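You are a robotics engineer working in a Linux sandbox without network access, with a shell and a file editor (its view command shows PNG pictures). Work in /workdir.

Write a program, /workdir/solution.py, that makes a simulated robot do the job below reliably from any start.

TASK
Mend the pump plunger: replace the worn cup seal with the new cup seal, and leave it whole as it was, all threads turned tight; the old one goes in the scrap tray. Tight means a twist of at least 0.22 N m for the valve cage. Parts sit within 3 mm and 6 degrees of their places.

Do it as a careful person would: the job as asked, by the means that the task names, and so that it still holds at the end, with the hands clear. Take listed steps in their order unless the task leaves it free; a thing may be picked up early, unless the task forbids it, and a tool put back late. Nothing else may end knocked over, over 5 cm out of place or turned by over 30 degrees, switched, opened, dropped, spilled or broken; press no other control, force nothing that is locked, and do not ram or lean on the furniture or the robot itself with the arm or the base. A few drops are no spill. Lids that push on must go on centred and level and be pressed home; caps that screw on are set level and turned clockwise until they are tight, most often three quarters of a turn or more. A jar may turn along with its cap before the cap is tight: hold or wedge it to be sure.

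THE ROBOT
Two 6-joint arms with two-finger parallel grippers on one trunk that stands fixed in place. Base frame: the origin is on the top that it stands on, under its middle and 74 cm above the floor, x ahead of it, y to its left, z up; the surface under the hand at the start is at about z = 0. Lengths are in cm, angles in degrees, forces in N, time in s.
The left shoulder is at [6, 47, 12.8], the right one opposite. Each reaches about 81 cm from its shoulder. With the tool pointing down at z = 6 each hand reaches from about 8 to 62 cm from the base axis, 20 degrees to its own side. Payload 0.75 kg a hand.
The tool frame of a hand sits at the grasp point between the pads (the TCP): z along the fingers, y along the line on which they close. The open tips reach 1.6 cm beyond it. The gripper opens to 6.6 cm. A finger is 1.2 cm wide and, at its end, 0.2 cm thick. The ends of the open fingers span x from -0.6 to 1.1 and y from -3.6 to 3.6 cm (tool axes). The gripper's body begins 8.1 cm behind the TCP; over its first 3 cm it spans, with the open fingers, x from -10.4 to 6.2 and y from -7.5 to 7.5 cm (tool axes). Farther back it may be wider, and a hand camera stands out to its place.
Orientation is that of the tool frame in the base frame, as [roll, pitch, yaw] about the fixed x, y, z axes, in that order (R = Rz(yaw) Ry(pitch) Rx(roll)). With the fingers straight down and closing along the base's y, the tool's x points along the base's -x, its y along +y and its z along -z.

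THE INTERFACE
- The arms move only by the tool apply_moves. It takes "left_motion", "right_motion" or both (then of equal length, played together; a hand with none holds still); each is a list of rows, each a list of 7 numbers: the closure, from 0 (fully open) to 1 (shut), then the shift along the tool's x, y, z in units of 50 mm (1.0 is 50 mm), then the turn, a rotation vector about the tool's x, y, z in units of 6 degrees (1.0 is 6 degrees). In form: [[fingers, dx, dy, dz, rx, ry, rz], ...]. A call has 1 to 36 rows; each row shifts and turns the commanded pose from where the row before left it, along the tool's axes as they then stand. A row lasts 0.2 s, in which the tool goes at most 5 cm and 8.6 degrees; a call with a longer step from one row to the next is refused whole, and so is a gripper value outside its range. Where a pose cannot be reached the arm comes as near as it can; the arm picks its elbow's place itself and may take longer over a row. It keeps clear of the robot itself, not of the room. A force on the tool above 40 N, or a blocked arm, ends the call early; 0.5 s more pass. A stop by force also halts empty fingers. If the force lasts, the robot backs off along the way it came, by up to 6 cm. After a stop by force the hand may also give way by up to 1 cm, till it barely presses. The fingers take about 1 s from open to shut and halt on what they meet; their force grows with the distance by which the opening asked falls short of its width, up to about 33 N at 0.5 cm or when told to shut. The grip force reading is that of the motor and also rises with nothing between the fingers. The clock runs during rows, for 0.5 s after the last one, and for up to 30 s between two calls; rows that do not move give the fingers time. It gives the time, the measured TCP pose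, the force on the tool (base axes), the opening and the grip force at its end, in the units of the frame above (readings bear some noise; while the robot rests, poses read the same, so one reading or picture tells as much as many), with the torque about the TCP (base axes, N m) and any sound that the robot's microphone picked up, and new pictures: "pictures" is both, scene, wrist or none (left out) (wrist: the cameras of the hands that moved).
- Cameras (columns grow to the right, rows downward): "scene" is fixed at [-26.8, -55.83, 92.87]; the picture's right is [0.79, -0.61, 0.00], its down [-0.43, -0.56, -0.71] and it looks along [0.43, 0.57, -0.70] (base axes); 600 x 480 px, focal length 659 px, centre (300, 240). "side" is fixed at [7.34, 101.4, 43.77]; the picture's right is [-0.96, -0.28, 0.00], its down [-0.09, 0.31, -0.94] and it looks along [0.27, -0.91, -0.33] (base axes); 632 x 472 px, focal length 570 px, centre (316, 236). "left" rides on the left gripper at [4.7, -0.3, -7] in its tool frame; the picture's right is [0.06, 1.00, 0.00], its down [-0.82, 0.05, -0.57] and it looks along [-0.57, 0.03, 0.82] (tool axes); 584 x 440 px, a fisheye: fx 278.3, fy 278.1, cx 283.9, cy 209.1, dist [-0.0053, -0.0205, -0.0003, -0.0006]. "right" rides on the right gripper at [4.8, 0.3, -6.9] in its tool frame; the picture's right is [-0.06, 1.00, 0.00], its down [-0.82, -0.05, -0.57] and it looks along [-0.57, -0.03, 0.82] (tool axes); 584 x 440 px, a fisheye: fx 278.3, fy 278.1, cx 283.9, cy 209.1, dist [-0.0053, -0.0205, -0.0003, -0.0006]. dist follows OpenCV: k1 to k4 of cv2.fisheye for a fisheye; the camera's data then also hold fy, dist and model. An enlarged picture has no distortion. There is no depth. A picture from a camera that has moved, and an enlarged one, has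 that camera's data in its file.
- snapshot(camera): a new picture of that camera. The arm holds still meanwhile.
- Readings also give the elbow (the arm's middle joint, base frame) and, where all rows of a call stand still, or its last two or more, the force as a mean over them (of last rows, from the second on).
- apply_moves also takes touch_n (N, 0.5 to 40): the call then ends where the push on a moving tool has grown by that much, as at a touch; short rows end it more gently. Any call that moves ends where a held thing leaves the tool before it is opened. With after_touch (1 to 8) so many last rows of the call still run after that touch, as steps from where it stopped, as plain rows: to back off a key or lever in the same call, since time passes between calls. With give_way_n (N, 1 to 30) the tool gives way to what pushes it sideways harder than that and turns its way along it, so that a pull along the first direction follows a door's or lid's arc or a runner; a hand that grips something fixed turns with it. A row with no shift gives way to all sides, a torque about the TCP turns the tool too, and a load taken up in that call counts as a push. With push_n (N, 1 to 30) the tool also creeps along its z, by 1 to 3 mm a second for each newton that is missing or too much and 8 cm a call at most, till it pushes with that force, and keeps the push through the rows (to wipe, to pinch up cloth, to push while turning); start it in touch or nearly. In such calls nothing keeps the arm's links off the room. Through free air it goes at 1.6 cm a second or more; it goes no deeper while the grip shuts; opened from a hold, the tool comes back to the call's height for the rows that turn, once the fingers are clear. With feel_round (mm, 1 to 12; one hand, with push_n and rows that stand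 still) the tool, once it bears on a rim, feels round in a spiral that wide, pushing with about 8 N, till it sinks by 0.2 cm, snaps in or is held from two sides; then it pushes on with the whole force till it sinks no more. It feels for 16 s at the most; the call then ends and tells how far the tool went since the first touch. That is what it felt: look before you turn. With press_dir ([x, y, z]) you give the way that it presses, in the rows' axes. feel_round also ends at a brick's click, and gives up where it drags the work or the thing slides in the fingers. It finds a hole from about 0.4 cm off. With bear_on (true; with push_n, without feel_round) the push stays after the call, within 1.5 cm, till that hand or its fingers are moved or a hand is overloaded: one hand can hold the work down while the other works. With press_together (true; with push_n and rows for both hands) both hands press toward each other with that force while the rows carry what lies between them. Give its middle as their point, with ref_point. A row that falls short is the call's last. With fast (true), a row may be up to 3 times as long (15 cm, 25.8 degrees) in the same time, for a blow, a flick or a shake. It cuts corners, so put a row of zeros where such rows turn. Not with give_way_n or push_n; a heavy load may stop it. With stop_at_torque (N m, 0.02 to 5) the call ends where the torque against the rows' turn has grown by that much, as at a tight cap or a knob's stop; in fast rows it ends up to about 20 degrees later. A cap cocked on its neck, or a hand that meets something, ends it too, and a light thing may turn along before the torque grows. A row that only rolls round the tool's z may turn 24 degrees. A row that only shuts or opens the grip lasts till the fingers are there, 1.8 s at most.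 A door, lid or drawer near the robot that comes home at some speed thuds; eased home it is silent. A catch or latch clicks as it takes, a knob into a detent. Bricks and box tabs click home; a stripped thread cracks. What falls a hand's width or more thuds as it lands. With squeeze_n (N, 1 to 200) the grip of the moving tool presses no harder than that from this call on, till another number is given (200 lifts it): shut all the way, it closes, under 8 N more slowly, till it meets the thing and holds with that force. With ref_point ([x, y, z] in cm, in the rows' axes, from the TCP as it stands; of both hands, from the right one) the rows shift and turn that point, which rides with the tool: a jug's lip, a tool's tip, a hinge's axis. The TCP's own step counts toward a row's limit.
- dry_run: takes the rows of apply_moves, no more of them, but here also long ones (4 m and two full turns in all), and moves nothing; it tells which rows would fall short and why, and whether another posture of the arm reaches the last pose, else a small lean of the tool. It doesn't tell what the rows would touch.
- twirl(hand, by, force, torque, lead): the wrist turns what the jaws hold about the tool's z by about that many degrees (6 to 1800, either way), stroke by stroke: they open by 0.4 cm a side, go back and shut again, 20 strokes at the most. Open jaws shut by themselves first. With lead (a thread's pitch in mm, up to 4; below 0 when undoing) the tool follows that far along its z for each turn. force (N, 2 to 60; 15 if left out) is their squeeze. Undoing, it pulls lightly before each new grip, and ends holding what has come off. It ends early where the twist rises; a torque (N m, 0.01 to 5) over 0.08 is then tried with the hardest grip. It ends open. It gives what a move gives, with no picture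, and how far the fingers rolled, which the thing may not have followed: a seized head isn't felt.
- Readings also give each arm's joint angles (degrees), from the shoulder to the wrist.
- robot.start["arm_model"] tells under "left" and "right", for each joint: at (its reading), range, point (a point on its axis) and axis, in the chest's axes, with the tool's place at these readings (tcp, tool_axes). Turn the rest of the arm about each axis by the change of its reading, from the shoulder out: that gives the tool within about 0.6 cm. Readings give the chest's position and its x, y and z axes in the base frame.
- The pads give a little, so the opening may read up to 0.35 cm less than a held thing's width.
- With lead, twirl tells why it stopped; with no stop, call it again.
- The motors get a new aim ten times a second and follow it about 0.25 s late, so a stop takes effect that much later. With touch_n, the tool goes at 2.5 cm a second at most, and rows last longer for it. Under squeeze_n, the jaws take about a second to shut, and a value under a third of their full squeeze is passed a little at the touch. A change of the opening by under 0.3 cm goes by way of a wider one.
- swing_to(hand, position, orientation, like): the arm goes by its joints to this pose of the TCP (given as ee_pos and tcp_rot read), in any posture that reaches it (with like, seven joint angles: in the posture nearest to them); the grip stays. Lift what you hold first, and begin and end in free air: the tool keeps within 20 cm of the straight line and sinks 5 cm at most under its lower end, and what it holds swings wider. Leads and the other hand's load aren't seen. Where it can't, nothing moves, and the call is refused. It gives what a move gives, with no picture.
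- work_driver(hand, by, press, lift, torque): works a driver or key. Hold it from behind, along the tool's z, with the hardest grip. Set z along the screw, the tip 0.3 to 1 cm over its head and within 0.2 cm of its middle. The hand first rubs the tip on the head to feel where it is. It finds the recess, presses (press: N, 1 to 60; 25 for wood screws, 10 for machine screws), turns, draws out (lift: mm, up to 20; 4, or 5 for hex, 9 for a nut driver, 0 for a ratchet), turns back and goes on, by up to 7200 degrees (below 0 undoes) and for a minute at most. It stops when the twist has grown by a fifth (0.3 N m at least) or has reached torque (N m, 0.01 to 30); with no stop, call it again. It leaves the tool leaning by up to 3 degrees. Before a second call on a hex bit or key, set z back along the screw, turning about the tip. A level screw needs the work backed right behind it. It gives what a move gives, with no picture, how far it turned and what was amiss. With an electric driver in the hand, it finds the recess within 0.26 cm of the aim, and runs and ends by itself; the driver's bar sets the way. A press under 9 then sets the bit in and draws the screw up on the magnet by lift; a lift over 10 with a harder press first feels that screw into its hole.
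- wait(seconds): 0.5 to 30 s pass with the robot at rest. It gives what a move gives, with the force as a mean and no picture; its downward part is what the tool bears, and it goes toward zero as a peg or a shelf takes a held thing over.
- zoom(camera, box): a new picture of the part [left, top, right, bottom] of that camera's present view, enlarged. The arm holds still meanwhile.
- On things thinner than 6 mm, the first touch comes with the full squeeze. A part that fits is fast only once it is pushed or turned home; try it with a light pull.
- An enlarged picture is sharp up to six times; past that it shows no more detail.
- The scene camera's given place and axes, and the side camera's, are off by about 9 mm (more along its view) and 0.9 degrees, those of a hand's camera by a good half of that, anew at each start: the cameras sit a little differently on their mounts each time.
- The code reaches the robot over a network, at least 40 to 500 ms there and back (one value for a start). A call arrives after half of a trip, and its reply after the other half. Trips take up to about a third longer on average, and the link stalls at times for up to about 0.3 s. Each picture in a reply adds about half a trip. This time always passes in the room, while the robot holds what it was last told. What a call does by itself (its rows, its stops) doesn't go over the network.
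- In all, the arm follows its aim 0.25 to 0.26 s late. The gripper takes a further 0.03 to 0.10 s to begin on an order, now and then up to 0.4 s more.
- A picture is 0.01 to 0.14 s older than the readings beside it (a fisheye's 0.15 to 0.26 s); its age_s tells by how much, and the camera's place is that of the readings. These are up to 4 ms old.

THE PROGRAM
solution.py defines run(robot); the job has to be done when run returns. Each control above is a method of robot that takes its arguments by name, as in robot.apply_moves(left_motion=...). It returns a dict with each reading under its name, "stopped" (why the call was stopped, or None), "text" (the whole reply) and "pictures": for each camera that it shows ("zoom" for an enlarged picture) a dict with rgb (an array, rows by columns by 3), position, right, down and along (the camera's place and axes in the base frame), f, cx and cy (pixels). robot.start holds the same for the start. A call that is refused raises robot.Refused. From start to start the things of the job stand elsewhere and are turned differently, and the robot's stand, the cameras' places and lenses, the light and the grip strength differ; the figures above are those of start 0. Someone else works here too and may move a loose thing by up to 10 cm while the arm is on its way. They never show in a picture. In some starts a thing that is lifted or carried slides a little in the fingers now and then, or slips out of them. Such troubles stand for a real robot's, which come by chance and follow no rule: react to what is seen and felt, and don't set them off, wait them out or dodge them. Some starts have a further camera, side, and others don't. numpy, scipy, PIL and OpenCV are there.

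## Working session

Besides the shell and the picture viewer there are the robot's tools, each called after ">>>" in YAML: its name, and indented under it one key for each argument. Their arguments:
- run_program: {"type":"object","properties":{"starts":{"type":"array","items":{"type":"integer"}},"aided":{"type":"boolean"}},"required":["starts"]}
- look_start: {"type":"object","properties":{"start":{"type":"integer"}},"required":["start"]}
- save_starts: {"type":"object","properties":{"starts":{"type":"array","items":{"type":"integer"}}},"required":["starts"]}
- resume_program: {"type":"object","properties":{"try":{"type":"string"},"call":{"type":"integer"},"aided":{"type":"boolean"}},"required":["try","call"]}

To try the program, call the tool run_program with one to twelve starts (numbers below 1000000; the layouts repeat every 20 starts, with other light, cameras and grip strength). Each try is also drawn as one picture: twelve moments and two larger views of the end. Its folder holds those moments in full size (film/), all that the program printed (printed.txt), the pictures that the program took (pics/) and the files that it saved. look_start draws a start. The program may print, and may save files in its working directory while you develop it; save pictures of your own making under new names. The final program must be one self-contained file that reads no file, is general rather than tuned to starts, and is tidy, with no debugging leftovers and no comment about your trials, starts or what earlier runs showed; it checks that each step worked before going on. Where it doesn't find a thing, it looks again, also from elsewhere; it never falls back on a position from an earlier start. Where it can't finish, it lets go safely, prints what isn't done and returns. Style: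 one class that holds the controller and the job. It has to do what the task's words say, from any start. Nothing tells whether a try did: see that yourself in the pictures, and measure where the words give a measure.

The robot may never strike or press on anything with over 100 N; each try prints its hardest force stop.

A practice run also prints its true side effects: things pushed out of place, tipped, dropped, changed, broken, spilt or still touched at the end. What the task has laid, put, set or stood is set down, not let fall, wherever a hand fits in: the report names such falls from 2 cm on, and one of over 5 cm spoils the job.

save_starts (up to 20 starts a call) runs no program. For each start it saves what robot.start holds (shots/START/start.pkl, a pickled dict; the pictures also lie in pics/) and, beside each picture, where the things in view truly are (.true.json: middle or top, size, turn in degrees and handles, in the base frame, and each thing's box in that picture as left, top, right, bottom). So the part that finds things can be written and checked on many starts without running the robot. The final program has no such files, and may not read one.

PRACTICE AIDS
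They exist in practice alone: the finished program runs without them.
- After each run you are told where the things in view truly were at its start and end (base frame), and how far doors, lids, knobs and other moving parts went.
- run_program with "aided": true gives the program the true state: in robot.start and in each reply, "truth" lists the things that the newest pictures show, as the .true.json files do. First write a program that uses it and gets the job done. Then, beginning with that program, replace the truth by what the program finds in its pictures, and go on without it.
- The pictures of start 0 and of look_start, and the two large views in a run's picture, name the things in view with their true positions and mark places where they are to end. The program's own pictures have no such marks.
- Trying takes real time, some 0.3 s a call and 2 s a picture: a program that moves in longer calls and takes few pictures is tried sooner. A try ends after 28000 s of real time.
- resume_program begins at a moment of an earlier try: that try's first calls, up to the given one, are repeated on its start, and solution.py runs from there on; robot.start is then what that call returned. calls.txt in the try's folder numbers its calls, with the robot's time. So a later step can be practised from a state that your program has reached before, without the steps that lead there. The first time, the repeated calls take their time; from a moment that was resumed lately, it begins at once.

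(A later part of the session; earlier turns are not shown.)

View /tmp/a.png

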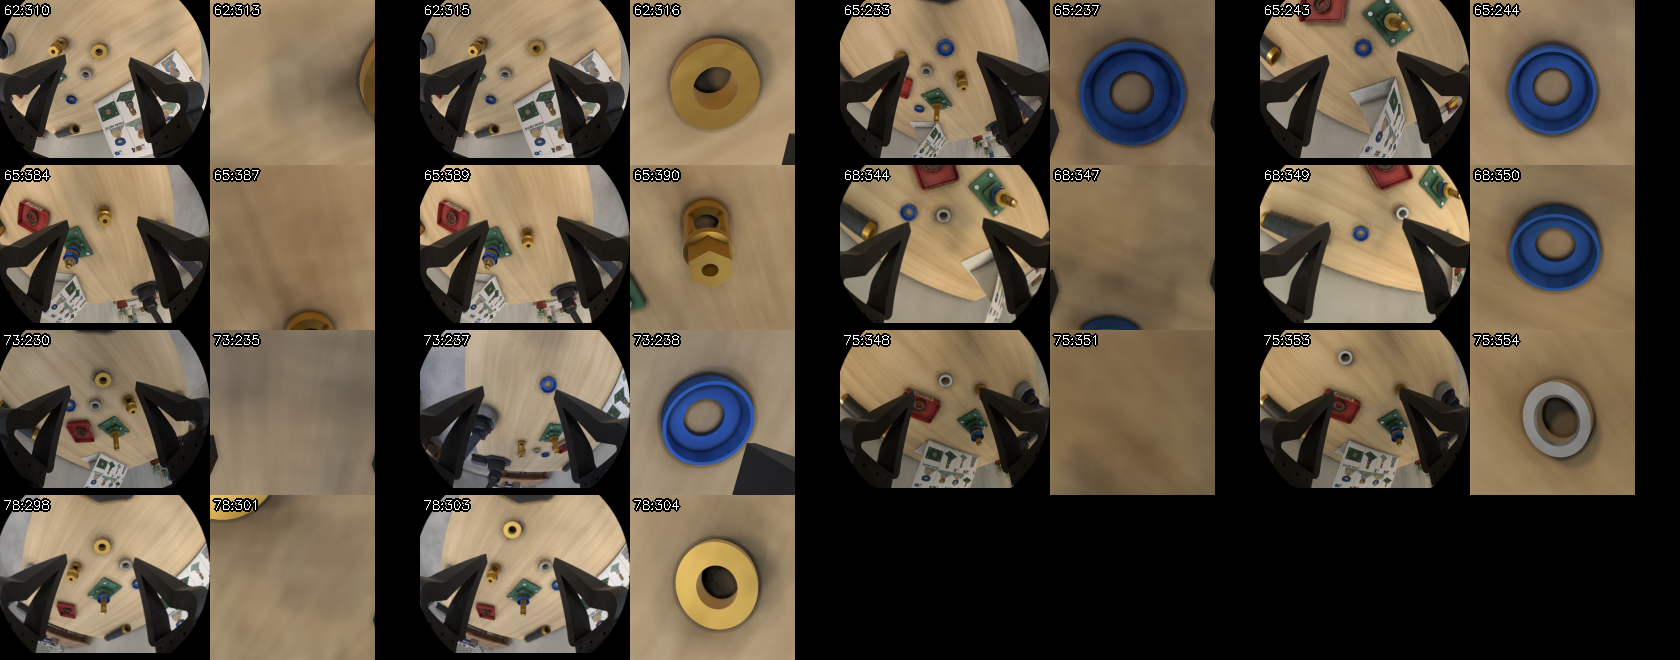

